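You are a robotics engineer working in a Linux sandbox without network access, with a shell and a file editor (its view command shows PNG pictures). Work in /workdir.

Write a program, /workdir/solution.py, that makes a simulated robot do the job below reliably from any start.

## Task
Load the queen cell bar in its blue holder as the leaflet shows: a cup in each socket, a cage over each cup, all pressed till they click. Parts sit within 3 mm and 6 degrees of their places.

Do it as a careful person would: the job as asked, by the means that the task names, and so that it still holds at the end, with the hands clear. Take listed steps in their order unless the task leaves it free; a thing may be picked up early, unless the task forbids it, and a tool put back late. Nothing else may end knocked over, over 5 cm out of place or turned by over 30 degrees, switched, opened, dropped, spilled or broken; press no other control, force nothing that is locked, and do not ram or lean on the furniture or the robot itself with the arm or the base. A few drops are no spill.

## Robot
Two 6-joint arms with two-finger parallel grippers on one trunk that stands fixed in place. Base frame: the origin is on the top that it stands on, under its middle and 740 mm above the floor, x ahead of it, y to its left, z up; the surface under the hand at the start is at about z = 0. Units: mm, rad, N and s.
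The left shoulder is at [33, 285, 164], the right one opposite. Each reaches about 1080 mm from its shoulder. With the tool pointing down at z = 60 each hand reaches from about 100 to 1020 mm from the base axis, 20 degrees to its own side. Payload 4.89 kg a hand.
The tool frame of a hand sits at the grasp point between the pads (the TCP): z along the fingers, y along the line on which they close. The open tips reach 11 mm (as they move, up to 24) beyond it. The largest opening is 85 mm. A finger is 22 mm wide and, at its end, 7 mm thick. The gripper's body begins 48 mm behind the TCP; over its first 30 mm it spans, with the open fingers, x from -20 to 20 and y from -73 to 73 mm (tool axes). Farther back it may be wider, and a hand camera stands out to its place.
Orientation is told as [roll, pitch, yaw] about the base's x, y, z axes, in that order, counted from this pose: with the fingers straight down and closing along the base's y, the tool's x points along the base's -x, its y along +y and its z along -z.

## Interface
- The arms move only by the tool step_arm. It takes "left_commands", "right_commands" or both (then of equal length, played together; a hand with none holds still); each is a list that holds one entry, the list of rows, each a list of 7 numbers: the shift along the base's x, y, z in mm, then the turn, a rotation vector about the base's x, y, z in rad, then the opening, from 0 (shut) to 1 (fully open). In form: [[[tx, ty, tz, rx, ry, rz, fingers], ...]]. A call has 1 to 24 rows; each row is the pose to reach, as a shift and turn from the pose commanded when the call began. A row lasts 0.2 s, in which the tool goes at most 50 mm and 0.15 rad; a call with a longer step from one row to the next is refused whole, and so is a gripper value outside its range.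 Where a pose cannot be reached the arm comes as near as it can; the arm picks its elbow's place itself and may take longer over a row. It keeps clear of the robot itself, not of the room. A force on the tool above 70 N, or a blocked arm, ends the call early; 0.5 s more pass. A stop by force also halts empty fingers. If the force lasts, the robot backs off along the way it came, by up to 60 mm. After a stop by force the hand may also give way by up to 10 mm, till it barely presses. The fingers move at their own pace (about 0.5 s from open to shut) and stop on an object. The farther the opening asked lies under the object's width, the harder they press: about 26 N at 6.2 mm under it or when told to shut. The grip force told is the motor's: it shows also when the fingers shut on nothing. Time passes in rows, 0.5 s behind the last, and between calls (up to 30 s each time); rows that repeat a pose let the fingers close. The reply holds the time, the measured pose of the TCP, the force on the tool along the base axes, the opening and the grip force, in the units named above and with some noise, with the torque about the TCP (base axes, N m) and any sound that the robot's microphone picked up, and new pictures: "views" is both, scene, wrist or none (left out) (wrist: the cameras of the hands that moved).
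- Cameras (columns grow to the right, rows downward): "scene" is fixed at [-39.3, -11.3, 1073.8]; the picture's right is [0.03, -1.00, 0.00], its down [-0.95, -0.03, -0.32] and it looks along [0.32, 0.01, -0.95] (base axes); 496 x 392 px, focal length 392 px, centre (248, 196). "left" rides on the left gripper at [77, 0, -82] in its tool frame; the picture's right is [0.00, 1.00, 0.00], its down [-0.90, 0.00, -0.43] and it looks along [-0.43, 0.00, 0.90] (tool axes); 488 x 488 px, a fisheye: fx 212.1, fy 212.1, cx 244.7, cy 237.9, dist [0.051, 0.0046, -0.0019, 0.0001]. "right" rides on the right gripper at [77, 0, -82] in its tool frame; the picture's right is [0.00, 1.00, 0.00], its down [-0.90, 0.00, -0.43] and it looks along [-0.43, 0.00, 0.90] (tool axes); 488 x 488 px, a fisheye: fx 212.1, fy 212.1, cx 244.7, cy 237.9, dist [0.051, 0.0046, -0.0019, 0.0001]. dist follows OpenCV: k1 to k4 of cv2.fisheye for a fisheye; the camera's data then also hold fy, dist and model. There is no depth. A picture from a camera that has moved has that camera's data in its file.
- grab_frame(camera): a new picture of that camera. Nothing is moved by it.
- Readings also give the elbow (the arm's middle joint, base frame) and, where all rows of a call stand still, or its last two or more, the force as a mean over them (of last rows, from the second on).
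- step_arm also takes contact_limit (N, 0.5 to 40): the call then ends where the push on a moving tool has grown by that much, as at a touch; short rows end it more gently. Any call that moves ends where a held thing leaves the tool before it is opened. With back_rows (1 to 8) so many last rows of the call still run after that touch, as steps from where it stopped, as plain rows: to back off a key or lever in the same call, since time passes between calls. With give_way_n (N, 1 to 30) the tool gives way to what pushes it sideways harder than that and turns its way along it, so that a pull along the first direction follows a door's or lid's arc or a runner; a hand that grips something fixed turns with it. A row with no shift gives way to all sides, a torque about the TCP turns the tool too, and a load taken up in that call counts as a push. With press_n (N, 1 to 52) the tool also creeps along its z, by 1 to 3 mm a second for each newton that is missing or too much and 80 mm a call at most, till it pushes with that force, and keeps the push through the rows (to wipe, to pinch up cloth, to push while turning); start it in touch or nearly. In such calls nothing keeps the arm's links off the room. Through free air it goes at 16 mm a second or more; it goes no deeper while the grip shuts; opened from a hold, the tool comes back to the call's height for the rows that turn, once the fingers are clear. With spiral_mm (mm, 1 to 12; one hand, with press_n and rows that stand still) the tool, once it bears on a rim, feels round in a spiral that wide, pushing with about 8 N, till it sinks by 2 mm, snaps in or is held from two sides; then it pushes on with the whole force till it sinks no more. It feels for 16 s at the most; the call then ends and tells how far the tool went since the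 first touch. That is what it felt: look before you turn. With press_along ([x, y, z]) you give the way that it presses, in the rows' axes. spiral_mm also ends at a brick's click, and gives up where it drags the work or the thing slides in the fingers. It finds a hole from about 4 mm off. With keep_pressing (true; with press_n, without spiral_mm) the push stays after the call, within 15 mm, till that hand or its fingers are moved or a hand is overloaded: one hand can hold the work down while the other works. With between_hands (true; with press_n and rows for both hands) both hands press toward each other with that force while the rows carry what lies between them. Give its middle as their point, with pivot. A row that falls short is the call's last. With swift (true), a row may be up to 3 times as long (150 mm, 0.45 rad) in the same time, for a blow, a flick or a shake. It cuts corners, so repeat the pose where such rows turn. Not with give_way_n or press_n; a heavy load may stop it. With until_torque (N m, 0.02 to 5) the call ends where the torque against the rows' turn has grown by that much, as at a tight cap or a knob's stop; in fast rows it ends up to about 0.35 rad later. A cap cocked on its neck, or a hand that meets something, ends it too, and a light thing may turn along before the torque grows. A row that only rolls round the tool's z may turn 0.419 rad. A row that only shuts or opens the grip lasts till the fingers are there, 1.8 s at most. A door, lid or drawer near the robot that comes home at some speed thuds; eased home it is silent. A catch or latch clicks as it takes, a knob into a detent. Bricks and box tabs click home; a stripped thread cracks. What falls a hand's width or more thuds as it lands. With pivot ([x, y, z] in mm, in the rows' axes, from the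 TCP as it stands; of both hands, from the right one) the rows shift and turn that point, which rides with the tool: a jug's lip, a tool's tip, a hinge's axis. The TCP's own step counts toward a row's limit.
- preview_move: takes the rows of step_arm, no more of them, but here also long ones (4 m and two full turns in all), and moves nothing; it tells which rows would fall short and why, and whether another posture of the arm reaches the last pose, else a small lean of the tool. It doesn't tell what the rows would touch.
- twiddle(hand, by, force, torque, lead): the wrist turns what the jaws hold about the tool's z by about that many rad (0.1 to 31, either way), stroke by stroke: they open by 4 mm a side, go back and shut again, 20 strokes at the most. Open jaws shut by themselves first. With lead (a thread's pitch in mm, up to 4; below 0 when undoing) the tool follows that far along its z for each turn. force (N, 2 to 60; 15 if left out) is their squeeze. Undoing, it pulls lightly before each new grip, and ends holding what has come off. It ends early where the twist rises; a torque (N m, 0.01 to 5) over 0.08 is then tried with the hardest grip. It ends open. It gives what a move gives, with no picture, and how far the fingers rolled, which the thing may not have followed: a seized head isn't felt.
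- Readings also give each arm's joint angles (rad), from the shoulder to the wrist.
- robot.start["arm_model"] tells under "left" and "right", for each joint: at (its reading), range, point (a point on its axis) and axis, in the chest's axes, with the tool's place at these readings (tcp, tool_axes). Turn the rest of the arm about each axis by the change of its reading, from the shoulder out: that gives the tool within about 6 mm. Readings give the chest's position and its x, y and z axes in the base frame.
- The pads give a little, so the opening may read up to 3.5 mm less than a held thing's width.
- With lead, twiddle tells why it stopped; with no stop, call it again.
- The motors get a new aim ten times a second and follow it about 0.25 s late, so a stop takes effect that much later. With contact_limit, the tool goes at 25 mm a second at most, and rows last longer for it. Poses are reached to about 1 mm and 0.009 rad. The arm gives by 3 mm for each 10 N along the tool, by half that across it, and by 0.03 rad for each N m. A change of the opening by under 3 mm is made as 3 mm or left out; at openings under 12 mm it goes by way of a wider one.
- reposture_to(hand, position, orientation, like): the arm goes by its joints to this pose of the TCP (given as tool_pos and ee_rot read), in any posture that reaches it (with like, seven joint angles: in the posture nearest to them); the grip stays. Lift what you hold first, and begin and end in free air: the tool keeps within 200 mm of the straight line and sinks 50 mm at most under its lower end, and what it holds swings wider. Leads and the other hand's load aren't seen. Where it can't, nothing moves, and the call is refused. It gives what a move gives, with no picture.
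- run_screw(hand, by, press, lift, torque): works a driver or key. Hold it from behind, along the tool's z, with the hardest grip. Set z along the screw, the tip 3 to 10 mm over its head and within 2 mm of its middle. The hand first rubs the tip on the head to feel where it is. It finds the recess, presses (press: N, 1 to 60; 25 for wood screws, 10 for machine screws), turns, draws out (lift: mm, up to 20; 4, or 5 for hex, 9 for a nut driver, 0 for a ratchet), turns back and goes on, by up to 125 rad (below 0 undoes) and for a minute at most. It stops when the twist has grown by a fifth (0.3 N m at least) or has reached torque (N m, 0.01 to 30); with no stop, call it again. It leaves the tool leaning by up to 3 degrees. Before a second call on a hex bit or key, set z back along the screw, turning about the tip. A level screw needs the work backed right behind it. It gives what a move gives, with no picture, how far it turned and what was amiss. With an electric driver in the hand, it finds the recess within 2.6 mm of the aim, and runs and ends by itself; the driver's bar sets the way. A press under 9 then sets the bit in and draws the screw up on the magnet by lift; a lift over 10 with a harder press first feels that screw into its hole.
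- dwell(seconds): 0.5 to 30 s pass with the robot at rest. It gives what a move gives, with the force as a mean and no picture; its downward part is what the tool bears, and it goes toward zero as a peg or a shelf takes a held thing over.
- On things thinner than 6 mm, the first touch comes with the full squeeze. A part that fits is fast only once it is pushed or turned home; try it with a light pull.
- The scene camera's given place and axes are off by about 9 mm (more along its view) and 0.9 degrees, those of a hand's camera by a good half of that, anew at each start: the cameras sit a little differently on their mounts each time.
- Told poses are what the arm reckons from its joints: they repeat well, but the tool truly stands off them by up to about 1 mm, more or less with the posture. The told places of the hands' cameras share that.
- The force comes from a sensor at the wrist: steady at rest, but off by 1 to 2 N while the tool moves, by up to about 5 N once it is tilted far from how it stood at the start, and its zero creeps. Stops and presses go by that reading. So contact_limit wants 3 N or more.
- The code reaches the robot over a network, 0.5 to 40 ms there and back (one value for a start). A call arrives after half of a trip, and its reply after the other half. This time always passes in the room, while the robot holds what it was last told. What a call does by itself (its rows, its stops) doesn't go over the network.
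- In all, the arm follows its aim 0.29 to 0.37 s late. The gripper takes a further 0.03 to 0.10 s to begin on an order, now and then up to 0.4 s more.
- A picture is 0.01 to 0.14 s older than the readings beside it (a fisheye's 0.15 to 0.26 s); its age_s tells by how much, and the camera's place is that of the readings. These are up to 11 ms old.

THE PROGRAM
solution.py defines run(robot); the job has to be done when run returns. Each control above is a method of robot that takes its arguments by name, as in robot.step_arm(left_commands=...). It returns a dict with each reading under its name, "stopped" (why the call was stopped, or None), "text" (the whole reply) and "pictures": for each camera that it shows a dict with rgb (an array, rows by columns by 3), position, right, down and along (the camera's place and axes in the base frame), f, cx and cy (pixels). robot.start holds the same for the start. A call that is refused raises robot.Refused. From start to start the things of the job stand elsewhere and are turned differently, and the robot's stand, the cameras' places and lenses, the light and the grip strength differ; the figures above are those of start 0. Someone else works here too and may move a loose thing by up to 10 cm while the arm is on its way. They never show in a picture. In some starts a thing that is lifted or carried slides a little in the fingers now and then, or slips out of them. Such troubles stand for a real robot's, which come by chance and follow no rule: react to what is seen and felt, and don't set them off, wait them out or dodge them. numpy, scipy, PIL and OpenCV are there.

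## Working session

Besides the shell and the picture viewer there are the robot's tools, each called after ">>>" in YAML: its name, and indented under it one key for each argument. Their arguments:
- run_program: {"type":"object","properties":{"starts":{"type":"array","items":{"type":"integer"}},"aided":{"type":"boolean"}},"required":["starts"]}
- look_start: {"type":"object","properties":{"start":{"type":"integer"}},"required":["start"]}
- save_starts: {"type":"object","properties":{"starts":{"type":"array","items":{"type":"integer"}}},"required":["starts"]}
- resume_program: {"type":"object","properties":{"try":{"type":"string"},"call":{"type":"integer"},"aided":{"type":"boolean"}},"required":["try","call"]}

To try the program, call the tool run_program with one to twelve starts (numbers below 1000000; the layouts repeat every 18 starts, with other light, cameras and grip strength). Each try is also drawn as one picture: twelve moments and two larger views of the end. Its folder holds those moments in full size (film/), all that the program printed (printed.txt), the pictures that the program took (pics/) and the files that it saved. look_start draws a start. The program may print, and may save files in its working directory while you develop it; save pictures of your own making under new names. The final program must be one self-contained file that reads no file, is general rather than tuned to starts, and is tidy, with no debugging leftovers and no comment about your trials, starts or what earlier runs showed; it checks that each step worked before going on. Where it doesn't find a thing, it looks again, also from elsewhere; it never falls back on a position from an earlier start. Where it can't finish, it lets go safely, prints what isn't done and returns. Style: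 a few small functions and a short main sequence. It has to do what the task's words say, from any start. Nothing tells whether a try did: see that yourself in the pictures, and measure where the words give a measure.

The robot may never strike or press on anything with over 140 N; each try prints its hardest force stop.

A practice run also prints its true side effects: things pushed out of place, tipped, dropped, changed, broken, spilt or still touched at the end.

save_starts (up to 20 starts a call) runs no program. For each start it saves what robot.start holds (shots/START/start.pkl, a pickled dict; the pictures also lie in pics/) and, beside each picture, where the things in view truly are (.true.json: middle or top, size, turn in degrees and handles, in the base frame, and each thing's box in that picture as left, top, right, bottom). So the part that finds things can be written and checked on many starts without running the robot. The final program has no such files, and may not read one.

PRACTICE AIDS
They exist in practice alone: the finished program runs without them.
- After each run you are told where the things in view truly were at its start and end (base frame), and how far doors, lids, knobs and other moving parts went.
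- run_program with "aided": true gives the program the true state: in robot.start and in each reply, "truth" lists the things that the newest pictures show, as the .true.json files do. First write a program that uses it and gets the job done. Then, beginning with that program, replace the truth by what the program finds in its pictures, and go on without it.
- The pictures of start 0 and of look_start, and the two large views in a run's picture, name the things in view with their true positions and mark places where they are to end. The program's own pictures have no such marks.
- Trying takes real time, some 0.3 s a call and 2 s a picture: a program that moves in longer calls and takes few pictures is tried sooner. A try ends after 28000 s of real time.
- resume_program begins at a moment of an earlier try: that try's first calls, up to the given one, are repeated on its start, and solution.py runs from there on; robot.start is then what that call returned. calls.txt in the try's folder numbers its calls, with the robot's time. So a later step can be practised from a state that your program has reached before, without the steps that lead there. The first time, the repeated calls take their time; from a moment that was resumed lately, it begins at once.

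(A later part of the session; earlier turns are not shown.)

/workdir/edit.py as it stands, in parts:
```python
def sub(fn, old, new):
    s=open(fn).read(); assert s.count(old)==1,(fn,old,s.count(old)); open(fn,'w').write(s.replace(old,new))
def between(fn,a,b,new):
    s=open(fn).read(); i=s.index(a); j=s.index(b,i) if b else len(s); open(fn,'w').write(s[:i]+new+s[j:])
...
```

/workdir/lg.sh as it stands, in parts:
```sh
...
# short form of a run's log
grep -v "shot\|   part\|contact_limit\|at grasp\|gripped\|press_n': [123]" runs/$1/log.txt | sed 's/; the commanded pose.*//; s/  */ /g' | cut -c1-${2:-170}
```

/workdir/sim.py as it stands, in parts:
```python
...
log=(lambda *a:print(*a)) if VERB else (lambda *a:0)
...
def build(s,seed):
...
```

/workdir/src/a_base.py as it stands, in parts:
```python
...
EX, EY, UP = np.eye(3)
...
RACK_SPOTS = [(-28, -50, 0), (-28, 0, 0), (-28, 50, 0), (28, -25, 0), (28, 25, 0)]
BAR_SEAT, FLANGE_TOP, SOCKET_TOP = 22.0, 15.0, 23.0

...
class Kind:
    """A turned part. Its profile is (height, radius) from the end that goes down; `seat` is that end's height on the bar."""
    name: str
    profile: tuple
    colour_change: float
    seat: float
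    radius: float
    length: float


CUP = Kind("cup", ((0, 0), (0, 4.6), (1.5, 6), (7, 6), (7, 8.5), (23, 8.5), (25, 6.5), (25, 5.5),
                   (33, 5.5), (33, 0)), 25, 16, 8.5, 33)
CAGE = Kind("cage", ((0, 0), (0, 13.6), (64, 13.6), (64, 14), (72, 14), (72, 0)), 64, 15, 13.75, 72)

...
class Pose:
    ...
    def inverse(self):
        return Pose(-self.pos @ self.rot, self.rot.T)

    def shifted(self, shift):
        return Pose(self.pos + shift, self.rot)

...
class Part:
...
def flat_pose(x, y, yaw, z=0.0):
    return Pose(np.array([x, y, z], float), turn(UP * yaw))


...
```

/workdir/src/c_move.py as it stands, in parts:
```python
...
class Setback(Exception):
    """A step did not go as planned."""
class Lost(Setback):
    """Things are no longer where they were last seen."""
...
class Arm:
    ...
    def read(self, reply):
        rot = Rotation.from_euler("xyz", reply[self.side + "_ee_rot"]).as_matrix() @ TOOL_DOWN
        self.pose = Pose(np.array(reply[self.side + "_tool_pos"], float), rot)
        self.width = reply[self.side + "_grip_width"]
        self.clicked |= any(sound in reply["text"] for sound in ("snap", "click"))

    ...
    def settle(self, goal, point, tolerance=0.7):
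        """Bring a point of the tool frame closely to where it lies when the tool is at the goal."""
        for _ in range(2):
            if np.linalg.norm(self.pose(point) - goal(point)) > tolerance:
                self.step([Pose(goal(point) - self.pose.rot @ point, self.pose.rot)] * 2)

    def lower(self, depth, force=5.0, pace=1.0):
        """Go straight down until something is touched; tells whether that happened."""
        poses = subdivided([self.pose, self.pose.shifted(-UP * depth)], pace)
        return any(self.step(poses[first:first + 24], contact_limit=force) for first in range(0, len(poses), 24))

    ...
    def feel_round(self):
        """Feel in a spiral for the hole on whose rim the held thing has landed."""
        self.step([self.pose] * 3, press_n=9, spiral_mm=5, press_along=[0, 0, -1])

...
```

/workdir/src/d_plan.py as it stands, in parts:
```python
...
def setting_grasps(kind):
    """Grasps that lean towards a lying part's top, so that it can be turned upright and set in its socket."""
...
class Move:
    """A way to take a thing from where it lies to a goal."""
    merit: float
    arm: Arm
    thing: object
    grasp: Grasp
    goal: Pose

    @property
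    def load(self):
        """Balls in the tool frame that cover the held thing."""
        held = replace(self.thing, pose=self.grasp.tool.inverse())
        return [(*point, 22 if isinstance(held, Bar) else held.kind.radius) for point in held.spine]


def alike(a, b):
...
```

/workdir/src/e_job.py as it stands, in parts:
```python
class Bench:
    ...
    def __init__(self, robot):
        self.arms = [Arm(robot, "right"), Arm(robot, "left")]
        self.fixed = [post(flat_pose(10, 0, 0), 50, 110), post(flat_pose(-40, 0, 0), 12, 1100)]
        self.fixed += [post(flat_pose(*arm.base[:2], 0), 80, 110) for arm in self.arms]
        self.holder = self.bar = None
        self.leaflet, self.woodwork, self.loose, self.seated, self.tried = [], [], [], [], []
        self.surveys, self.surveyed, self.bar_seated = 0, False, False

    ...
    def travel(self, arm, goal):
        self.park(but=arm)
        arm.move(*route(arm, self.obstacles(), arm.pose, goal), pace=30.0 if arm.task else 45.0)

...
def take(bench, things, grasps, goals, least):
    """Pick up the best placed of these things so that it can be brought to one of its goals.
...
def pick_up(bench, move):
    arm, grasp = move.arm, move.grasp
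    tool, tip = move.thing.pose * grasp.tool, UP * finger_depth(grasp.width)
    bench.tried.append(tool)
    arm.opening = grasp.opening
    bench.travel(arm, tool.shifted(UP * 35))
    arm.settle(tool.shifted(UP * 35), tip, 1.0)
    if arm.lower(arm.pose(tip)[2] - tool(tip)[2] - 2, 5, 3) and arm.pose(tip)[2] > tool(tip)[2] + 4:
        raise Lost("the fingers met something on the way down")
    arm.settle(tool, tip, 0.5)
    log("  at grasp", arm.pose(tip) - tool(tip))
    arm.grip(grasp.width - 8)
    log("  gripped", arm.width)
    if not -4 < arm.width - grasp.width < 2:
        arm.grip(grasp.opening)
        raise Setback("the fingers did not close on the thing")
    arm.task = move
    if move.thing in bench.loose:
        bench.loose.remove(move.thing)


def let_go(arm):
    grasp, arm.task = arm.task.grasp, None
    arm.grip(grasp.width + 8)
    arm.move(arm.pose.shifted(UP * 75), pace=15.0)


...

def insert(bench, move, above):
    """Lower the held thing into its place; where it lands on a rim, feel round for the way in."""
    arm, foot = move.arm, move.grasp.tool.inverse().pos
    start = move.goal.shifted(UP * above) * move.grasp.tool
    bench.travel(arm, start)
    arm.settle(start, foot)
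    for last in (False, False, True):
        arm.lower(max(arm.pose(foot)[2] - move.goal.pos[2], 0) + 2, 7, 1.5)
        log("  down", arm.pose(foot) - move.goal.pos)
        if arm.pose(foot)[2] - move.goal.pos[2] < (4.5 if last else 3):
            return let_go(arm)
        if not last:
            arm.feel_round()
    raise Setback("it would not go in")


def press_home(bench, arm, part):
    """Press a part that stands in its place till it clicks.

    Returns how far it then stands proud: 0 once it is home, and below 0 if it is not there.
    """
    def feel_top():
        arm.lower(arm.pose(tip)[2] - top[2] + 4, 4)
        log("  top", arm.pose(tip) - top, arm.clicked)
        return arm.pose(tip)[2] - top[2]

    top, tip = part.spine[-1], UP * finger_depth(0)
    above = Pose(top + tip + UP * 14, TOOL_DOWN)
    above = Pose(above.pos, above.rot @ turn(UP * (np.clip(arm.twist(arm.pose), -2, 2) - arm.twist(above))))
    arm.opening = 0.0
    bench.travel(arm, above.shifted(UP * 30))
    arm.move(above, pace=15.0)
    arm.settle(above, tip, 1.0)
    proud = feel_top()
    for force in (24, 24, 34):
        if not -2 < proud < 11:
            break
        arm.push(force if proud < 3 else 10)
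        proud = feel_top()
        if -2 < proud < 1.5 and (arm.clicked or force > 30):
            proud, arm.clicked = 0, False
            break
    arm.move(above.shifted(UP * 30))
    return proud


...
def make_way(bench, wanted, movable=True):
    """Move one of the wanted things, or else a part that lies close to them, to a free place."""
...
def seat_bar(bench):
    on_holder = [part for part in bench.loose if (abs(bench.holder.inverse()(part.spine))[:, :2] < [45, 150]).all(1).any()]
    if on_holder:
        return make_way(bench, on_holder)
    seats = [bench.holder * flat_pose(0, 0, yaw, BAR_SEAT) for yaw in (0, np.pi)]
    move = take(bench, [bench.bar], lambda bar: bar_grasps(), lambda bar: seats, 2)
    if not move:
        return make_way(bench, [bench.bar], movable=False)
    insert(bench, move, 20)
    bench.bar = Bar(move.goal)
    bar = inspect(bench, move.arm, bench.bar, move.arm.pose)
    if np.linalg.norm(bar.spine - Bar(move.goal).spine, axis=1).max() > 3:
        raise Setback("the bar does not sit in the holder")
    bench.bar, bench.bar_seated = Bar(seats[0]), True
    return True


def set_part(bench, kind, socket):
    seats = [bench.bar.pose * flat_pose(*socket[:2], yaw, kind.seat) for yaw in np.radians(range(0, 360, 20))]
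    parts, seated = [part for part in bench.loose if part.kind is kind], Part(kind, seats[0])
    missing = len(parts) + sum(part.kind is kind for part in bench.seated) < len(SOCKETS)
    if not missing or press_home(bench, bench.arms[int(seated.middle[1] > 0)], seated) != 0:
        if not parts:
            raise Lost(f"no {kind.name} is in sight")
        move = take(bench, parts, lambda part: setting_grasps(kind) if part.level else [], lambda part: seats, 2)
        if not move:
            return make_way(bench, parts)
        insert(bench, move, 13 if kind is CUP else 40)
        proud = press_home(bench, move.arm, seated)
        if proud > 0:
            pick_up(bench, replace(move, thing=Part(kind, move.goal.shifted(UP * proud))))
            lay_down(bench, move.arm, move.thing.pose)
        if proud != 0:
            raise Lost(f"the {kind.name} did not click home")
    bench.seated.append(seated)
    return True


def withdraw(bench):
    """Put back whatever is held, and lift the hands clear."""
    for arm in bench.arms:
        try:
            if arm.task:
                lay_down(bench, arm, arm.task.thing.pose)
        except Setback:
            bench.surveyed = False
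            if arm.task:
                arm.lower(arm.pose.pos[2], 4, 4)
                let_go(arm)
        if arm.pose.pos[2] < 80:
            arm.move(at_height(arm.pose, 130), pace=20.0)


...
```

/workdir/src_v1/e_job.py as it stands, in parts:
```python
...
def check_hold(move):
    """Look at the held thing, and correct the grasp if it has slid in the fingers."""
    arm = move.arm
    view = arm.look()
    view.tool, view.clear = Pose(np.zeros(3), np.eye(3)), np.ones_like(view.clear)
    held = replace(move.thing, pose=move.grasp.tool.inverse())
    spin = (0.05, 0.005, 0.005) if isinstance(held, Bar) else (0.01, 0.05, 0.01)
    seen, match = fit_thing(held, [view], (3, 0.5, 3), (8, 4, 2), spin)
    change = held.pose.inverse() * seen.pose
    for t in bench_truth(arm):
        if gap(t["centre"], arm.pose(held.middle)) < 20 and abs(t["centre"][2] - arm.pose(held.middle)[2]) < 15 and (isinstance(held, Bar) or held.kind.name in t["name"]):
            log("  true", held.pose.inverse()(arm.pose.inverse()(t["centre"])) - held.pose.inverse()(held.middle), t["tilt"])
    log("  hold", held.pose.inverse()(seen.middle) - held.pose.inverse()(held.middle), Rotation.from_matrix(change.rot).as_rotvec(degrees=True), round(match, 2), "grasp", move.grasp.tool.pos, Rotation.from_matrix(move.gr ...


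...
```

```bash
cd /workdir; for f in runs/0{07,11,12,13,14,15,17,18}*/log.txt; do grep -H -B7 -A1 "left the tool\|slipped" $f | grep -v "   part\|shot" | sed 's/  */ /g; s/; the commanded pose.*//; s/runs.//; s/.log.txt//' | cut -c1-230; done
```

```text
007_start8-move left 5.1 [355.63 157.88 9.1 ] tool [-0.6 -0.58 -0.56] [-0.4 -0.39 0.83] to [289.72 -50.01 37.93] [ 0.57 -0. -0.82] 25.0
007_start8- #141 t218 {'contact_limit': 6} [366.4, 169.6, 26.6] F [-0.8, -0.6, -0.3] w 24.8 []
007_start8- at grasp [ 0.17 -0.26 -0.13] [-1.3 0.3 0. ]
007_start8- gripped 16.8 [-1.2 0.7 -0.1]
007_start8: #148 t229 {} [309.1, -47.3, 130.8] F [0.6, 0.5, 0.0] w 8.4 ['heard: thud', 'stopped in row 20 (left hand): the held thing left the tool
007_start8-Traceback (most recent call last):
--
007_start8- File "solution.py", line 998, in set_part
007_start8- goal = carry(bench, move, above)
007_start8- File "solution.py", line 932, in carry
007_start8- arm.move(*route(arm, bench.obstacles(move.thing), arm.pose, goal, load_shape(move.thing, move.grasp)))
007_start8- ~~~~~~~~^^^^^^^^^^^^^^^^^^^^^^^^^^^^^^^^^^^^^^^^^^^^^^^^^^^^^^^^^^^^^^^^^^^^^^^^^^^^^^^^^^^^^^^^^^^^^^
007_start8- File "solution.py", line 613, in move
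007_start8- raise Setback(f"the {self.side} arm did not get there: {stopped or 'out of reach'}")
007_start8:<run_path>.Setback: the left arm did not get there: stopped in row 20 (left hand): the held thing left the tool
007_start8-
012_start12- true [-0.74 0.55 1.31] 1
012_start12- hold [-3.49 -0.48 0.75] [ 0.26 1.13 -0. ] 0.78 grasp [15.38 0. 42.94] [2.8472, 0.0, -1.3277]
012_start12- settle 0 [ 0.06 0.2 -0.31] 0.005
012_start12- #628 t1030 {'contact_limit': 8} [325.1, 80.2, 85.6] F [0.5, -0.5, -0.9] w 26.9 []
012_start12- #629 t1032 {'contact_limit': 8} [324.8, 80.3, 79.5] F [-0.2, -1.8, 3.8] w 26.9 []
012_start12- down [0. 0.] [-0.18 -0.03 -0.43] [-0.2 -1.8 3.8]
012_start12: #632 t1038 {} [339.7, 81.1, 148.1] F [-0.5, -0.5, -0.5] w 0.0 ['stopped in row 11 (right hand): the held thing left the tool
012_start12:SETBACK the right arm did not get there: stopped in row 11 (right hand): the held thing left the tool
012_start12-SETBACK no cage is in sight
012_start15- settle 2 [ 0.06 -0.65 -0.14] 0.004
012_start15- #760 t1134 {} [114.4, 107.1, 28.2] F [0.2, 0.0, 0.2] w 31.2 ['hardest press of base, trunk or arm so far: 99 N', 'stops so far: 38']
012_start15- settle 3 [ 0.56 0.35 -0.04] 0.004
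012_start15- #761 t1135 {} [112.9, 106.7, 28.1] F [-0.1, -0.4, 0.1] w 31.2 ['hardest press of base, trunk or arm so far: 99 N', 'stops so far: 38']
012_start15- at grasp [-0.94 -0.05 -0.14] [-0.1 -0.4 0.1]
012_start15- #762 t1136 {} [113.0, 106.6, 28.1] F [-0.1, -0.5, 0.1] w 16.8 ['hardest press of base, trunk or arm so far: 99 N', 'stops so far: 38']
012_start15- gripped 16.8 [-0.1 -0.5 0.1]
012_start15: #763 t1140 {} [207.2, 73.3, 105.4] F [-0.7, -0.5, 0.8] w 8.8 ['hardest press of base, trunk or arm so far: 99 N', 'stops so far: 38', 'stopped in row 16 (left hand): the held thing left the tool
012_start15:SETBACK the thing slipped out of the fingers
012_start15- #764 t1141 {} [450.5, -480.6, 330.4] F [-0.7, 0.6, -1.0] w 0.0 ['hardest press of base, trunk or arm so far: 99 N', 'stops so far: 38']
012_start17- #433 t672 {'contact_limit': 5} [456.8, 19.1, 31.0] F [-1.0, 0.4, 0.9] w 41.6 []
012_start17- settle 0 [-0.26 -0.53 1.87] 0.007
012_start17- settle 1 [-0.06 0.37 -0.33] 0.007
012_start17- settle 2 [ 0.34 -0.43 0.37] 0.007
012_start17- settle 3 [-0.26 0.47 0.27] 0.007
012_start17- at grasp [ 0.74 -0.63 0.27] [-0.9 0.1 0.3]
012_start17- gripped 26.7 [-1.4 0. 0.7]
012_start17: #439 t680 {} [455.7, 17.2, 159.4] F [-0.6, 0.1, -0.5] w 19.1 ['stopped in row 6 (left hand): the held thing left the tool
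012_start17:SETBACK the thing slipped out of the fingers
018_start24-move left 11.4 [ 248.27 -186.14 13.75] tool [-0.64 0. -0.77] [ 0.77 -0. -0.64] to [339.8 130.12 36.98] [-0.59 -0.49 -0.64] 41.5
018_start24- #488 t893 {'contact_limit': 5} [274.9, -186.7, 31.0] F [0.8, -2.3, 0.0] w 41.6 []
018_start24- at grasp [-0.17 -0.62 -0.17]
018_start24- gripped 27.2
018_start24: #492 t899 {} [275.2, -186.5, 150.0] F [0.3, -2.4, -0.7] w 19.2 ['stopped in row 5 (left hand): the held thing left the tool
018_start24:SETBACK the thing slipped out of the fingers
018_start29-move right 10.1 [347.67 42.82 24.47] tool [ 0.31 -0.08 -0.95] [-0.91 0.26 -0.32] to [491.18 73. 14.75] [ 0.32 0.19 -0.93] 34.5
018_start29- #67 t122 {'contact_limit': 5} [349.2, 42.2, 46.6] F [0.6, 0.8, -0.6] w 34.4 []
018_start29- at grasp [0.36 0.02 0. ]
018_start29- gripped 27.5
018_start29: #70 t126 {} [388.0, 49.3, 104.9] F [0.1, 0.4, -0.8] w 19.5 ['heard: thud', 'stopped in row 7 (right hand): the held thing left the tool
018_start29:SETBACK the thing slipped out of the fingers
```

```bash
cd /workdir; python - <<'E'
exec(open('edit.py').read())
sub(A,'''    """A turned part. Its profile is (height, radius) from the end that goes down; `seat` is that end's height on the bar."""
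    name: str
    profile: tuple
    colour_change: float
    seat: float
''','''    """A turned part, with its profile as (height, radius) from the end that goes down.

    `seat` is that end's height on the bar, and `lead_in` how far above the seat it meets what guides it.
    """
    name: str
    profile: tuple
    colour_change: float
    seat: float
    lead_in: float
''')
sub(A,'(33, 5.5), (33, 0)), 25, 16, 8.5, 33)','(33, 5.5), (33, 0)), 25, 16, 7, 8.5, 33)')
sub(A,'64, 15, 13.75, 72)','64, 15, 34, 13.75, 72)')
sub(A,'BAR_SEAT, FLANGE_TOP, SOCKET_TOP = 22.0, 15.0, 23.0','BAR_SEAT, BAR_LEAD_IN, FLANGE_TOP, SOCKET_TOP = 22.0, 13.0, 15.0, 23.0')
sub(E,'self.holder = self.bar = None','self.holder = self.bar = self.delivery = None')
sub(E,'if not -4 < arm.width - grasp.width < 2:','if not -4 < arm.width - grasp.width < 3:')
between(E,'def insert(','def press_home','''def insert(bench, move, lead_in):
    """Carry the held thing to its place and put it in."""
    start = move.goal.shifted(UP * (lead_in + 6)) * move.grasp.tool
    bench.travel(move.arm, start)
    move.arm.settle(start, move.foot)
    work_in(move, 0.6 * lead_in)


def work_in(move, leeway):
    """Lower the held thing into its place, feeling round where it lands on a rim, and let go.

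    It may be left higher than its seat by the leeway, and is never lifted again once it has clicked.
    """
    def height():
        return arm.pose(move.foot)[2] - move.goal.pos[2]

    arm, arm.clicked = move.arm, False
    for last in (False, False, True):
        arm.lower(max(height(), 0) + 2, 7, 1.5)
        log("  down", arm.pose(move.foot) - move.goal.pos)
        if arm.clicked or height() < (leeway if last else 3):
            return let_go(arm)
        if not last:
            arm.feel_round()
    raise Setback("it would not go in")


''')
sub(E,'''    arm, arm.clicked = move.arm, False
''','''    arm = move.arm
    arm.clicked = False
''')
sub(E,'''    arm.move(above, pace=15.0)
    arm.settle(above, tip, 1.0)
''','''    if not arm.lower(30, 5, 3):
        arm.settle(above, tip, 1.0)
''')
sub(E,'''    arm.move(above.shifted(UP * 30))
    return proud''','''    arm.move(above.shifted(UP * 40))
    return proud''')
sub(E,'insert(bench, move, 20)','insert(bench, move, BAR_LEAD_IN)')
between(E,'def set_part(','def withdraw','''def salvage(bench, move, seated):
    """Feel whether the part of a failed move is in its socket all the same, and work it home if it stands proud."""
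    proud = press_home(bench, move.arm, seated)
    if proud > 0 and not move.arm.clicked:
        pick_up(bench, replace(move, thing=Part(seated.kind, move.goal.shifted(UP * proud))))
        move.arm.task = move
        work_in(move, 4.5)
        proud = press_home(bench, move.arm, seated)
    if proud > 0:
        raise Setback(f"the {seated.kind.name} stands proud")
    bench.delivery = None
    return proud == 0


def set_part(bench, kind, socket):
    seats = [bench.bar.pose * flat_pose(*socket[:2], yaw, kind.seat) for yaw in np.radians(range(0, 360, 20))]
    parts, seated = [part for part in bench.loose if part.kind is kind], Part(kind, seats[0])
    if not (bench.delivery and salvage(bench, bench.delivery, seated)):
        if not parts:
            raise Lost(f"no {kind.name} is in sight")
        move = take(bench, parts, lambda part: setting_grasps(kind) if part.level else [], lambda part: seats, 2)
        if not move:
            return make_way(bench, parts)
        bench.delivery = move
        insert(bench, move, kind.lead_in)
        if press_home(bench, move.arm, seated) != 0:
            raise Lost(f"the {kind.name} did not click home")
    bench.delivery = None
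    bench.seated.append(seated)
    return True


''')
sub(D,'''    @property
    def load(self):''','''    @property
    def foot(self):
        """The held thing's origin in the tool frame."""
        return self.grasp.tool.inverse().pos

    @property
    def load(self):''')
E
cat > build.sh <<'E'
#!/bin/sh
# build.sh [extra files...]: concatenates the parts into solution.py; without extras the log lines are stripped (final form)
cd /workdir && cat src/a_base.py src/b_see.py src/c_move.py src/d_plan.py src/e_job.py "$@" > solution.py
[ $# -eq 0 ] && sed -i '/^ *log(/d' solution.py
python -m pyflakes solution.py 2>/dev/null | head; python -c "import ast;ast.parse(open('/workdir/solution.py').read())"; wc -l solution.py
E
./build.sh; grep -n "log" solution.py; time python sim.py 1 2>&1 | cut -c1-200
```

```text
1259 solution.py
304:        images = [cv2.morphologyEx(image, cv2.MORPH_CLOSE, np.ones((n, n))) for image, n in zip(images, sizes)]
464:            mask = cv2.morphologyEx(mask, operation, disc)
0 ok cu12 | | | cu11 | cu7 | cu6 | | | | | ca8 | 9s []
1 ok cu10 | | | | | cu10 | | ca11 | ca10 | ca10 | ca7 | 14s []
2 ok ca11 | | | | | cu9 | | | | ca12 | ca7 | 9s []
3 ok cu7 | | | | | | | | | ca12 | ca9 | 8s []
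4 ok ca12 | | | | | cu10 | | | | | ca12 | 7s []
5 ok cu12 | | | | cu10 | cu10 | | | ca12 | ca12 | ca11 | 12s []
6 ok ca12 | | | | cu11 | cu9 | | | | ca10 | ca9 | 11s []
7 incomplete
8 ok | | | | | | | | | | ca11 | 5s []
9 ok ca11 ca10 | | cu11 | cu11 | cu10 | cu3 | | | | ca12 | ca11 | 16s []
10 ok cu12 | | | cu11 | cu10 | cu7 | ca11 | | ca9 | ca11 | ca7 ca11 | 20s []
11 incomplete
12 ok ca12 ca12 | | | | cu11 | cu10 | | | | | ca11 | 10s []
13 ok ca12 cu4 | | cu9 | cu7 | cu5 | cu4 | | | ca12 | ca12 | ca11 ca12 | 21s []
14 ok cu8 | | | cu11 | cu10 | cu8 | | | ca11 | ca11 | ca12 | 17s []
15 ok ca12 cu11 cu7 | | | | cu11 | cu10 | | | | ca12 | ca11 | 16s []
16 ok | | | | cu11 | cu10 | | | ca12 | ca11 | ca8 | 12s []
17 ok ca12 cu3 | | | | cu11 | cu10 | | | ca12 | ca10 | ca10 | 17s []
real	3m24.144s
user	3m22.807s
sys	0m0.175s
```

```bash
cd /workdir; ./build.sh src/dev.py
```

```text
1311 solution.py
```

>>> run_program:
  starts: [108,111,112,116,117,118,120,121,122,123,124,125]
  aided: true

```text
start 108: the program ran to its end; ended at 1574 s after 842 calls; force stops 0; side effects: none; picture: runs/020_start108/film.png
truly, at the start (base frame, mm): cell bar middle [156.0, 237.0, 12.0], turned 88.0 degrees; queen cell cup middle [326.0, 260.0, 9.0], turned -59.0 degrees; roller cage middle [209.0, 130.0, 14.0], turned -30.0 degrees; queen cell cup middle [430.0, 204.0, 9.0], turned 94.0 degrees; roller cage middle [169.0, -257.0, 14.0], turned -124.0 degrees; queen cell cup middle [300.0, 105.0, 21.0], turned -46.0 degrees; roller cage middle [167.0, 38.0, 14.0], turned -125.0 degrees; queen cell cup middle [293.0, 476.0, 9.0], turned 130.0 degrees; roller cage middle [438.0, -222.0, 14.0], turned 58.0 degrees; queen cell cup middle [415.0, 297.0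, 9.0], turned -29.0 degrees; roller cage middle [173.0, -364.0, 14.0], turned -123.0 degrees; cell bar leaflet middle [579.0, 96.0, 133.0], turned -93.0 degrees; cup rack middle [340.0, 355.0, 10.0], turned -90.0 degrees; cage rack middle [272.0, -208.0, 11.0], turned -108.0 degrees
truly, at the end (base frame, mm): cell bar middle [340.0, 90.0, 34.0], turned 90.0 degrees; queen cell cup middle [341.0, 180.0, 55.0], turned 79.0 degrees; roller cage middle [340.0, 90.0, 73.0], turned 53.0 degrees; queen cell cup middle [340.0, 45.0, 55.0], turned -177.0 degrees; roller cage middle [340.0, 135.0, 73.0], turned 23.0 degrees; queen cell cup middle [340.0, 0.0, 55.0], turned -20.0 degrees; roller cage middle [340.0, 0.0, 73.0], turned -74.0 degrees; queen cell cup middle [340.0, 90.0, 55.0], turned -169.0 degrees; roller cage middle [340.0, 45.0, 73.0], turned 79.0 degrees; roller cage middle [341.0, 180.0, 73.0], turned 59.0 degrees; cup rack middle [340.0, 355.0, 10.0], turned -90.0 degrees; frame bottom bar middle [370.0, 675.0, 25.0], turned -90.0 degrees; frame top bar middle [310.0, 675.0, 30.0], turned -90.0 degrees; bar rest middle [340.0, 675.0, 10.0], turned -90.0 degrees
Trying again: a cup is not where it was
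Trying again: the thing slipped out of the fingers
Trying again: the thing slipped out of the fingers
Trying again: the thing slipped out of the fingers
Trying again: the fingers met something on the way down
Trying again: the thing slipped out of the fingers
The cell bar is loaded.

start 111: the program ran to its end; ended at 866 s after 434 calls; force stops 0; side effects: none; picture: runs/020_start111/film.png
truly, at the start (base frame, mm): cell bar middle [134.0, -110.0, 12.0], turned 86.0 degrees; queen cell cup middle [456.0, 195.0, 9.0], turned -166.0 degrees; roller cage middle [206.0, -74.0, 14.0], turned -147.0 degrees; queen cell cup middle [344.0, 55.0, 21.0], turned -116.0 degrees; roller cage middle [444.0, -264.0, 14.0], turned 131.0 degrees; queen cell cup middle [180.0, 111.0, 9.0], turned 49.0 degrees; roller cage middle [341.0, -126.0, 20.0], turned -89.0 degrees; queen cell cup middle [233.0, 217.0, 9.0], turned 39.0 degrees; roller cage middle [451.0, -1.0, 14.0], turned -6.0 degrees; queen cell cup middle [253.0, 42.0, 9.0], turned 15.0 degrees; roller cage middle [355.0, -337.0, 14.0], turned 45.0 degrees; cell bar leaflet middle [608.0, 96.0, 133.0], turned -91.0 degrees; cage rack middle [340.0, -225.0, 11.0], turned -90.0 degrees; cup rack middle [340.0, 305.0, 10.0], turned -90.0 degrees
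truly, at the end (base frame, mm): cell bar middle [340.0, 40.0, 34.0], turned 90.0 degrees; roller cage middle [340.0, -5.0, 73.0], turned 140.0 degrees; queen cell cup middle [340.0, -50.0, 55.0], turned 45.0 degrees; roller cage middle [340.0, -50.0, 73.0], turned 61.0 degrees; queen cell cup middle [340.0, 40.0, 55.0], turned 41.0 degrees; roller cage middle [340.0, 130.0, 73.0], turned 68.0 degrees; roller cage middle [340.0, 85.0, 73.0], turned 27.0 degrees; queen cell cup middle [340.0, -5.0, 55.0], turned -159.0 degrees; roller cage middle [340.0, 40.0, 73.0], turned 91.0 degrees; frame bottom bar middle [370.0, 625.0, 25.0], turned -90.0 degrees; frame top bar middle [310.0, 625.0, 30.0], turned -90.0 degrees; bar rest middle [340.0, 625.0, 10.0], turned -90.0 degrees; cup rack middle [340.0, 305.0, 10.0], turned -90.0 degrees; cage rack middle [340.0, -225.0, 11.0], turned -90.0 degrees
The cell bar is loaded.

start 112: the program ran to its end; ended at 969 s after 507 calls; force stops 0; side effects: none; picture: runs/020_start112/film.png
truly, at the start (base frame, mm): cell bar middle [103.0, -159.0, 12.0], turned -77.0 degrees; queen cell cup middle [250.0, 396.0, 9.0], turned 44.0 degrees; roller cage middle [243.0, -141.0, 14.0], turned 167.0 degrees; queen cell cup middle [466.0, 153.0, 9.0], turned 173.0 degrees; roller cage middle [448.0, -304.0, 14.0], turned 101.0 degrees; queen cell cup middle [422.0, 320.0, 9.0], turned 76.0 degrees; roller cage middle [456.0, -238.0, 14.0], turned 32.0 degrees; queen cell cup middle [214.0, 287.0, 9.0], turned -78.0 degrees; roller cage middle [273.0, -40.0, 14.0], turned 104.0 degrees; queen cell cup middle [423.0, 260.0, 9.0], turned -54.0 degrees; roller cage middle [423.0, 10.0, 14.0], turned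 179.0 degrees; cell bar leaflet middle [609.0, 33.0, 133.0], turned -93.0 degrees; cage rack middle [340.0, -225.0, 11.0], turned -90.0 degrees
truly, at the end (base frame, mm): cell bar middle [341.0, 41.0, 34.0], turned -90.0 degrees; queen cell cup middle [341.0, 41.0, 55.0], turned -179.0 degrees; roller cage middle [341.0, -4.0, 73.0], turned 41.0 degrees; queen cell cup middle [341.0, -4.0, 55.0], turned -158.0 degrees; roller cage middle [341.0, -49.0, 73.0], turned 59.0 degrees; queen cell cup middle [340.0, 131.0, 55.0], turned 61.0 degrees; roller cage middle [341.0, 41.0, 73.0], turned -124.0 degrees; queen cell cup middle [341.0, -49.0, 55.0], turned 139.0 degrees; roller cage middle [340.0, 131.0, 73.0], turned 29.0 degrees; queen cell cup middle [341.0, 86.0, 55.0], turned -179.0 degrees; roller cage middle [341.0, 86.0, 73.0], turned 28.0 degrees; frame bottom bar middle [370.0, 625.0, 25.0], turned -90.0 degrees; frame top bar middle [310.0, 625.0, 30.0], turned -90.0 degrees; bar rest middle [340.0, 625.0, 10.0], turned -90.0 degrees; cup rack middle [340.0, 305.0, 10.0], turned -90.0 degrees; cage rack middle [340.0, -225.0, 11.0], turned -90.0 degrees
Trying again: a cup is not where it was
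Trying again: a cage is not where it was
The cell bar is loaded.

start 116: the program ran to its end; ended at 978 s after 478 calls; force stops 0; side effects: none; picture: runs/020_start116/film.png
truly, at the start (base frame, mm): cell bar middle [199.0, 84.0, 12.0], turned -96.0 degrees; queen cell cup middle [356.0, 158.0, 9.0], turned -46.0 degrees; roller cage middle [204.0, -192.0, 14.0], turned -160.0 degrees; queen cell cup middle [117.0, 81.0, 9.0], turned 143.0 degrees; roller cage middle [111.0, -26.0, 14.0], turned 153.0 degrees; queen cell cup middle [416.0, 326.0, 9.0], turned -151.0 degrees; roller cage middle [381.0, -348.0, 14.0], turned -140.0 degrees; queen cell cup middle [127.0, 174.0, 9.0], turned -163.0 degrees; roller cage middle [385.0, -208.0, 14.0], turned 15.0 degrees; queen cell cup middle [402.0, 382.0, 9.0], turned -178.0 degrees; roller cage middle [265.0, -164.0, 14.0], turned 116.0 degrees; cell bar leaflet middle [573.0, -60.0, 133.0], turned -88.0 degrees; cage rack middle [303.0, -262.0, 11.0], turned -74.0 degrees
truly, at the end (base frame, mm): cell bar middle [291.0, 40.0, 34.0], turned -90.0 degrees; roller cage middle [291.0, 85.0, 73.0], turned 27.0 degrees; queen cell cup middle [291.0, 85.0, 55.0], turned 41.0 degrees; roller cage middle [291.0, 40.0, 73.0], turned -127.0 degrees; queen cell cup middle [291.0, 40.0, 55.0], turned 61.0 degrees; roller cage middle [291.0, -5.0, 73.0], turned 142.0 degrees; queen cell cup middle [291.0, -50.0, 55.0], turned -61.0 degrees; roller cage middle [291.0, -50.0, 73.0], turned -59.0 degrees; queen cell cup middle [291.0, 130.0, 55.0], turned 27.0 degrees; roller cage middle [291.0, 130.0, 73.0], turned 85.0 degrees; frame bottom bar middle [320.0, 625.0, 25.0], turned -90.0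 degrees; frame top bar middle [260.0, 625.0, 30.0], turned -90.0 degrees; bar rest middle [290.0, 625.0, 10.0], turned -90.0 degrees; cup rack middle [290.0, 305.0, 10.0], turned -90.0 degrees; cage rack middle [303.0, -262.0, 11.0], turned -74.0 degrees
Trying again: a cage is not where it was
The cell bar is loaded.

start 117: the program ran to its end; ended at 1270 s after 664 calls; force stops 0; side effects: none; picture: runs/020_start117/film.png
truly, at the start (base frame, mm): cell bar middle [400.0, 179.0, 12.0], turned 97.0 degrees; queen cell cup middle [378.0, 330.0, 9.0], turned 96.0 degrees; roller cage middle [212.0, -182.0, 14.0], turned 104.0 degrees; queen cell cup middle [149.0, 58.0, 9.0], turned -149.0 degrees; roller cage middle [373.0, -36.0, 14.0], turned -77.0 degrees; queen cell cup middle [149.0, 259.0, 9.0], turned 163.0 degrees; roller cage middle [415.0, -188.0, 14.0], turned 79.0 degrees; queen cell cup middle [209.0, 324.0, 9.0], turned -74.0 degrees; roller cage middle [260.0, 9.0, 26.0], turned -157.0 degrees; queen cell cup middle [124.0, 112.0, 9.0], turned 119.0 degrees; roller cage middle [269.0, -71.0, 26.0], turned -1.0 degrees; cell bar leaflet middle [560.0, -27.0, 133.0], turned -90.0 degrees; cup rack middle [290.0, 255.0, 10.0], turned -90.0 degrees; cage rack middle [279.0, -291.0, 11.0], turned -86.0 degrees
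truly, at the end (base frame, mm): cell bar middle [290.0, -10.0, 34.0], turned 90.0 degrees; queen cell cup middle [290.0, -100.0, 55.0], turned 120.0 degrees; roller cage middle [290.0, 80.0, 73.0], turned 70.0 degrees; roller cage middle [290.0, 35.0, 73.0], turned 75.0 degrees; queen cell cup middle [290.0, 35.0, 55.0], turned 21.0 degrees; roller cage middle [290.0, -55.0, 73.0], turned 40.0 degrees; queen cell cup middle [290.0, 80.0, 55.0], turned 31.0 degrees; roller cage middle [290.0, -100.0, 73.0], turned -130.0 degrees; roller cage middle [290.0, -10.0, 73.0], turned -59.0 degrees; frame bottom bar middle [320.0, 575.0, 25.0], turned -90.0 degrees; frame top bar middle [260.0, 575.0, 30.0], turned -90.0 degrees; bar rest middle [290.0, 575.0, 10.0], turned -90.0 degrees; cage rack middle [279.0, -291.0, 11.0], turned -86.0 degrees; cup rack middle [290.0, 255.0, 10.0], turned -90.0 degrees
Trying again: the thing slipped out of the fingers
Trying again: the right arm did not get there: out of reach
Trying again: the thing slipped out of the fingers
Trying again: on a closer look there is no room for the fingers
The cell bar is loaded.

start 118: the program ran to its end; ended at 1280 s after 662 calls; force stops 0; side effects: none; picture: runs/020_start118/film.png
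truly, at the start (base frame, mm): cell bar middle [144.0, 59.0, 12.0], turned -82.0 degrees; queen cell cup middle [370.0, 220.0, 9.0], turned 15.0 degrees; roller cage middle [174.0, -171.0, 14.0], turned 125.0 degrees; queen cell cup middle [296.0, 78.0, 21.0], turned 6.0 degrees; roller cage middle [421.0, 2.0, 14.0], turned 169.0 degrees; queen cell cup middle [226.0, 4.0, 9.0], turned 161.0 degrees; roller cage middle [291.0, -276.0, 14.0], turned -100.0 degrees; queen cell cup middle [373.0, 84.0, 9.0], turned -34.0 degrees; roller cage middle [175.0, -124.0, 14.0], turned -4.0 degrees; queen cell cup middle [127.0, 215.0, 9.0], turned 27.0 degrees; roller cage middle [288.0, -311.0, 14.0], turned 1.0 degrees; cell bar leaflet middle [532.0, 69.0, 133.0], turned -84.0 degrees; cage rack middle [304.0, -169.0, 11.0], turned -93.0 degrees
truly, at the end (base frame, mm): cell bar middle [290.0, 90.0, 34.0], turned -90.0 degrees; roller cage middle [290.0, 45.0, 73.0], turned 71.0 degrees; queen cell cup middle [289.0, 0.0, 55.0], turned 92.0 degrees; roller cage middle [290.0, 180.0, 73.0], turned -11.0 degrees; queen cell cup middle [290.0, 45.0, 55.0], turned 61.0 degrees; roller cage middle [290.0, 90.0, 73.0], turned 36.0 degrees; queen cell cup middle [290.0, 90.0, 55.0], turned 158.0 degrees; roller cage middle [289.0, 0.0, 73.0], turned 49.0 degrees; roller cage middle [290.0, 135.0, 73.0], turned 69.0 degrees; cup rack middle [290.0, 355.0, 10.0], turned -90.0 degrees
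The cell bar is loaded.

start 120: the program ran to its end; ended at 1120 s after 568 calls; force stops 0; side effects: cb cage on the floor; picture: runs/020_start120/film.png
truly, at the start (base frame, mm): cell bar middle [230.0, -232.0, 12.0], turned -90.0 degrees; queen cell cup middle [260.0, 340.0, 9.0], turned 176.0 degrees; roller cage middle [226.0, 195.0, 14.0], turned 127.0 degrees; queen cell cup middle [158.0, -46.0, 9.0], turned 2.0 degrees; roller cage middle [319.0, -7.0, 26.0], turned -43.0 degrees; queen cell cup middle [188.0, 51.0, 9.0], turned 87.0 degrees; roller cage middle [304.0, -82.0, 26.0], turned 152.0 degrees; queen cell cup middle [418.0, 73.0, 9.0], turned -128.0 degrees; roller cage middle [358.0, -382.0, 14.0], turned -166.0 degrees; queen cell cup middle [364.0, 381.0, 9.0], turned 112.0 degrees; roller cage middle [414.0, -72.0, 20.0], turned 127.0 degrees; cell bar leaflet middle [616.0, -111.0, 133.0], turned -92.0 degrees; cup rack middle [340.0, 255.0, 10.0], turned -90.0 degrees; cage rack middle [340.0, -275.0, 11.0], turned -90.0 degrees
truly, at the end (base frame, mm): cell bar middle [340.0, -10.0, 34.0], turned -90.0 degrees; queen cell cup middle [341.0, 80.0, 55.0], turned -164.0 degrees; roller cage middle [340.0, -10.0, 73.0], turned 104.0 degrees; roller cage middle [340.0, -100.0, 73.0], turned 34.0 degrees; roller cage middle [340.0, 35.0, 73.0], turned 26.0 degrees; roller cage middle [340.0, -55.0, 73.0], turned -97.0 degrees; frame bottom bar middle [370.0, 575.0, 25.0], turned -90.0 degrees; frame top bar middle [310.0, 575.0, 30.0], turned -90.0 degrees; bar rest middle [340.0, 575.0, 10.0], turned -90.0 degrees; cage rack middle [340.0, -275.0, 11.0], turned -90.0 degrees; cup rack middle [340.0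, 255.0, 10.0], turned -90.0 degrees
Trying again: the thing slipped out of the fingers
Trying again: no cage is in sight
Trying again: no cage is in sight
Trying again: no cage is in sight
Trying again: no cage is in sight
Trying again: no cage is in sight
Not done: cage 5

start 121: the program ran to its end; ended at 1137 s after 580 calls; force stops 0; side effects: none; picture: runs/020_start121/film.png
truly, at the start (base frame, mm): cell bar middle [169.0, 140.0, 12.0], turned -114.0 degrees; queen cell cup middle [312.0, 380.0, 9.0], turned -51.0 degrees; roller cage middle [187.0, -78.0, 14.0], turned -138.0 degrees; queen cell cup middle [268.0, 180.0, 21.0], turned -138.0 degrees; roller cage middle [398.0, -250.0, 14.0], turned 73.0 degrees; queen cell cup middle [181.0, 378.0, 9.0], turned -132.0 degrees; roller cage middle [278.0, -276.0, 19.0], turned -158.0 degrees; queen cell cup middle [312.0, 341.0, 9.0], turned 146.0 degrees; roller cage middle [348.0, -170.0, 24.0], turned 95.0 degrees; queen cell cup middle [353.0, 170.0, 9.0], turned -73.0 degrees; roller cage middle [359.0, 20.0, 14.0], turned 81.0 degrees; cell bar leaflet middle [552.0, 0.0, 133.0], turned -93.0 degrees; cup rack middle [385.0, 356.0, 10.0], turned -88.0 degrees; cage rack middle [290.0, -175.0, 11.0], turned -90.0 degrees
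truly, at the end (base frame, mm): cell bar middle [290.0, 91.0, 34.0], turned 90.0 degrees; queen cell cup middle [290.0, 136.0, 55.0], turned 53.0 degrees; roller cage middle [290.0, 91.0, 73.0], turned 47.0 degrees; queen cell cup middle [290.0, 1.0, 55.0], turned -69.0 degrees; roller cage middle [290.0, 1.0, 73.0], turned 61.0 degrees; queen cell cup middle [290.0, 91.0, 55.0], turned 53.0 degrees; roller cage middle [290.0, 136.0, 73.0], turned 149.0 degrees; queen cell cup middle [290.0, 181.0, 55.0], turned 123.0 degrees; roller cage middle [290.0, 46.0, 73.0], turned 77.0 degrees; queen cell cup middle [290.0, 46.0, 55.0], turned 15.0 degrees; roller cage middle [290.0, 181.0, 73.0], turned 135.0 degrees; cup rack middle [386.0, 356.0, 10.0], turned -88.0 degrees; frame bottom bar middle [320.0, 675.0, 25.0], turned -90.0 degrees; frame top bar middle [260.0, 675.0, 30.0], turned -90.0 degrees; bar rest middle [290.0, 675.0, 10.0], turned -90.0 degrees
Trying again: a cup is not where it was
The cell bar is loaded.

start 122: the program ran to its end; ended at 1045 s after 537 calls; force stops 0; side effects: none; picture: runs/020_start122/film.png
truly, at the start (base frame, mm): cell bar middle [110.0, 102.0, 12.0], turned -106.0 degrees; queen cell cup middle [454.0, 105.0, 9.0], turned 68.0 degrees; roller cage middle [202.0, 34.0, 14.0], turned -40.0 degrees; queen cell cup middle [342.0, -36.0, 21.0], turned -72.0 degrees; roller cage middle [242.0, 75.0, 14.0], turned -147.0 degrees; queen cell cup middle [420.0, 170.0, 9.0], turned -22.0 degrees; roller cage middle [470.0, -127.0, 14.0], turned 6.0 degrees; queen cell cup middle [400.0, 36.0, 9.0], turned 0.0 degrees; roller cage middle [438.0, -145.0, 14.0], turned 175.0 degrees; queen cell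 cup middle [245.0, 277.0, 9.0], turned 38.0 degrees; roller cage middle [459.0, -198.0, 14.0], turned 13.0 degrees; cell bar leaflet middle [605.0, 165.0, 133.0], turned -96.0 degrees; cup rack middle [340.0, 305.0, 10.0], turned -90.0 degrees; cage rack middle [340.0, -225.0, 11.0], turned -90.0 degrees
truly, at the end (base frame, mm): cell bar middle [340.0, 40.0, 34.0], turned -90.0 degrees; queen cell cup middle [340.0, 85.0, 55.0], turned 101.0 degrees; roller cage middle [340.0, -50.0, 73.0], turned -77.0 degrees; queen cell cup middle [340.0, -50.0, 55.0], turned 82.0 degrees; roller cage middle [340.0, -5.0, 73.0], turned -57.0 degrees; queen cell cup middle [340.0, 40.0, 55.0], turned 146.0 degrees; roller cage middle [340.0, 130.0, 73.0], turned 101.0 degrees; queen cell cup middle [340.0, 130.0, 55.0], turned 61.0 degrees; roller cage middle [340.0, 85.0, 73.0], turned -95.0 degrees; queen cell cup middle [340.0, -5.0, 55.0], turned 161.0 degrees; roller cage middle [340.0, 40.0, 73.0], turned 90.0 degrees; frame bottom bar middle [370.0, 625.0, 25.0], turned -90.0 degrees; frame top bar middle [310.0, 625.0, 30.0], turned -90.0 degrees; bar rest middle [340.0, 625.0, 10.0], turned -90.0 degrees; cup rack middle [340.0, 305.0, 10.0], turned -90.0 degrees; cell bar leaflet middle [605.0, 165.0, 133.0], turned -96.0 degrees
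Trying again: a cup is not where it was
The cell bar is loaded.

start 123: the program ran to its end; ended at 1216 s after 638 calls; force stops 0; side effects: none; picture: runs/020_start123/film.png
truly, at the start (base frame, mm): cell bar middle [188.0, 25.0, 12.0], turned -93.0 degrees; queen cell cup middle [374.0, 239.0, 9.0], turned 79.0 degrees; roller cage middle [176.0, -287.0, 14.0], turned -47.0 degrees; queen cell cup middle [117.0, 111.0, 9.0], turned -154.0 degrees; roller cage middle [402.0, -44.0, 14.0], turned -129.0 degrees; queen cell cup middle [296.0, 64.0, 21.0], turned 122.0 degrees; roller cage middle [328.0, 2.0, 26.0], turned 66.0 degrees; queen cell cup middle [262.0, -33.0, 21.0], turned 6.0 degrees; roller cage middle [171.0, -184.0, 14.0], turned -162.0 degrees; queen cell cup middle [149.0, 220.0, 9.0], turned 36.0 degrees; roller cage middle [415.0, -400.0, 19.0], turned 0.0 degrees; cell bar leaflet middle [555.0, 10.0, 133.0], turned -93.0 degrees; cage rack middle [356.0, -313.0, 11.0], turned -71.0 degrees; cup rack middle [290.0, 255.0, 10.0], turned -90.0 degrees
truly, at the end (base frame, mm): cell bar middle [290.0, -9.0, 34.0], turned -90.0 degrees; roller cage middle [290.0, -54.0, 73.0], turned 60.0 degrees; roller cage middle [290.0, -9.0, 73.0], turned -28.0 degrees; queen cell cup middle [290.0, -99.0, 55.0], turned 65.0 degrees; roller cage middle [290.0, -99.0, 73.0], turned 109.0 degrees; roller cage middle [290.0, 36.0, 73.0], turned 80.0 degrees; roller cage middle [290.0, 81.0, 73.0], turned 44.0 degrees; frame bottom bar middle [320.0, 575.0, 25.0], turned -90.0 degrees; frame top bar middle [260.0, 575.0, 30.0], turned -90.0 degrees; bar rest middle [290.0, 575.0, 10.0], turned -90.0 degrees; cage rack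 middle [356.0, -313.0, 11.0], turned -71.0 degrees; cup rack middle [290.0, 255.0, 10.0], turned -90.0 degrees
Trying again: the thing slipped out of the fingers
Trying again: the thing slipped out of the fingers
The cell bar is loaded.

start 124: the program ran to its end; ended at 606 s after 372 calls; force stops 1, the hardest at 70 N; side effects: none; picture: runs/020_start124/film.png
truly, at the start (base frame, mm): cell bar middle [173.0, 160.0, 12.0], turned -88.0 degrees; queen cell cup middle [398.0, 148.0, 9.0], turned -29.0 degrees; roller cage middle [369.0, -238.0, 24.0], turned 51.0 degrees; queen cell cup middle [184.0, 360.0, 9.0], turned 12.0 degrees; roller cage middle [203.0, -93.0, 14.0], turned 83.0 degrees; queen cell cup middle [220.0, 176.0, 9.0], turned 92.0 degrees; roller cage middle [374.0, -309.0, 19.0], turned -48.0 degrees; queen cell cup middle [363.0, 196.0, 9.0], turned -63.0 degrees; roller cage middle [177.0, -223.0, 14.0], turned -168.0 degrees; roller cage middle [511.0, -293.0, 14.0], turned -54.0 degrees; cell bar leaflet middle [543.0, 136.0, 133.0], turned -92.0 degrees; cage rack middle [371.0, -202.0, 11.0], turned -95.0 degrees
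truly, at the end (base frame, mm): cell bar middle [290.0, 91.0, 34.0], turned 90.0 degrees; queen cell cup middle [290.0, 91.0, 55.0], turned 13.0 degrees; roller cage middle [369.0, -238.0, 24.0], turned 51.0 degrees; queen cell cup middle [290.0, 46.0, 55.0], turned 179.0 degrees; roller cage middle [203.0, -93.0, 14.0], turned 83.0 degrees; queen cell cup middle [290.0, 181.0, 55.0], turned 86.0 degrees; roller cage middle [374.0, -309.0, 19.0], turned -48.0 degrees; queen cell cup middle [290.0, 1.0, 55.0], turned 159.0 degrees; roller cage middle [177.0, -223.0, 14.0], turned -168.0 degrees; queen cell cup middle [290.0, 136.0, 55.0], turned 66.0 degrees; roller cage middle [511.0, -293.0, 14.0], turned -54.0 degrees; cup rack middle [290.0, 355.0, 10.0], turned -90.0 degrees; cell bar leaflet middle [543.0, 136.0, 133.0], turned -92.0 degrees; cage rack middle [371.0, -202.0, 11.0], turned -95.0 degrees
 right arm did not get there: stopped in row 4 (right hand): the arm was blocked (hand on something outside); the commanded pose is now the measured one
Trying again: the right arm did not get there: stopped in row 3 (right hand): the arm was blocked; the commanded pose is now the measured one
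Trying again: the right arm did not get there: stopped in row 3 (right hand): the arm was blocked; the commanded pose is now the measured one
Trying again: the right arm did not get there: stopped in row 4 (right hand): the arm was blocked; the commanded pose is now the measured one
Trying again: the right arm did not get there: stopped in row 4 (right hand): the arm was blocked (hand on something outside); the commanded pose is now the measured one
Trying again: the right arm did not get there: stopped in row 3 (right hand): the arm was blocked (hand on something outside); the commanded pose is now the measured one
Trying again: the right arm did not get there: stopped in row 3 (right hand): the arm was blocked; the commanded pose is now the measured one
Trying again: the right arm did not get there: stopped in row 4 (right hand): the arm was blocked (hand on something outside); the commanded pose is now the measured one
Trying again: the right arm did not get there: stopped in row 4 (right hand): the arm was blocked; the commanded pose is now the measured one
Trying again: the right arm did not get there: stopped in row 4 (right hand): the arm was blocked; the commanded pose is now the measured one
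Trying again: the right arm did not get there: stopped in row 3 (right hand): the arm was blocked (hand on something outside); the commanded pose is now the measured one
Trying again: the right arm did not get there: stopped in row 3 (right hand): the arm was blocked (hand on something outside); the commanded pose is now the measured one
Trying again: the right arm did not get there: stopped in row 4 (right hand): the arm was blocked; the commanded pose is now the measured one
Trying again: the right arm did not get there: stopped in row 4 (right hand): the arm was blocked (hand on something outside); the commanded pose is now the measured one
Trying again: the right arm did not get there: stopped in row 3 (right hand): the arm was blocked; the commanded pose is now the measured one
Trying again: the right arm did not get there: stopped in row 3 (right hand): the arm was blocked; the commanded pose is now the measured one
Not done: cage 1, cage 2, cage 3, cage 4, cage 5

start 125: the program ran to its end; ended at 1008 s after 514 calls; force stops 0; side effects: none; picture: runs/020_start125/film.png
truly, at the start (base frame, mm): cell bar middle [159.0, 89.0, 12.0], turned 85.0 degrees; queen cell cup middle [442.0, 89.0, 9.0], turned 35.0 degrees; roller cage middle [311.0, -351.0, 14.0], turned -44.0 degrees; queen cell cup middle [227.0, 29.0, 9.0], turned 21.0 degrees; roller cage middle [287.0, 18.0, 24.0], turned -112.0 degrees; queen cell cup middle [288.0, 415.0, 9.0], turned 57.0 degrees; roller cage middle [315.0, -298.0, 19.0], turned -47.0 degrees; queen cell cup middle [228.0, 338.0, 9.0], turned -71.0 degrees; roller cage middle [239.0, -65.0, 14.0], turned -62.0 degrees; queen cell cup middle [321.0, -43.0, 21.0], turned 157.0 degrees; roller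 cage middle [434.0, -111.0, 14.0], turned 173.0 degrees; cell bar leaflet middle [607.0, 142.0, 133.0], turned -87.0 degrees
truly, at the end (base frame, mm): cell bar middle [341.0, 40.0, 34.0], turned 90.0 degrees; queen cell cup middle [341.0, 130.0, 55.0], turned 58.0 degrees; roller cage middle [341.0, 85.0, 73.0], turned 125.0 degrees; queen cell cup middle [341.0, 85.0, 55.0], turned 106.0 degrees; roller cage middle [341.0, -50.0, 73.0], turned -155.0 degrees; queen cell cup middle [341.0, -5.0, 55.0], turned 158.0 degrees; roller cage middle [341.0, 130.0, 73.0], turned 125.0 degrees; queen cell cup middle [341.0, 40.0, 55.0], turned 37.0 degrees; roller cage middle [341.0, 40.0, 73.0], turned 142.0 degrees; queen cell cup middle [341.0, -50.0, 55.0], turned 78.0 degrees; roller cage middle [341.0, -5.0, 73.0], turned -119.0 degrees; frame bottom bar middle [370.0, 625.0, 25.0], turned -90.0 degrees; frame top bar middle [310.0, 625.0, 30.0], turned -90.0 degrees; cup rack middle [340.0, 305.0, 10.0], turned -90.0 degrees; cage rack middle [252.0, -249.0, 11.0], turned -108.0 degrees; cell bar leaflet middle [607.0, 142.0, 133.0], turned -87.0 degrees
Trying again: the thing slipped out of the fingers
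The cell bar is loaded.
```

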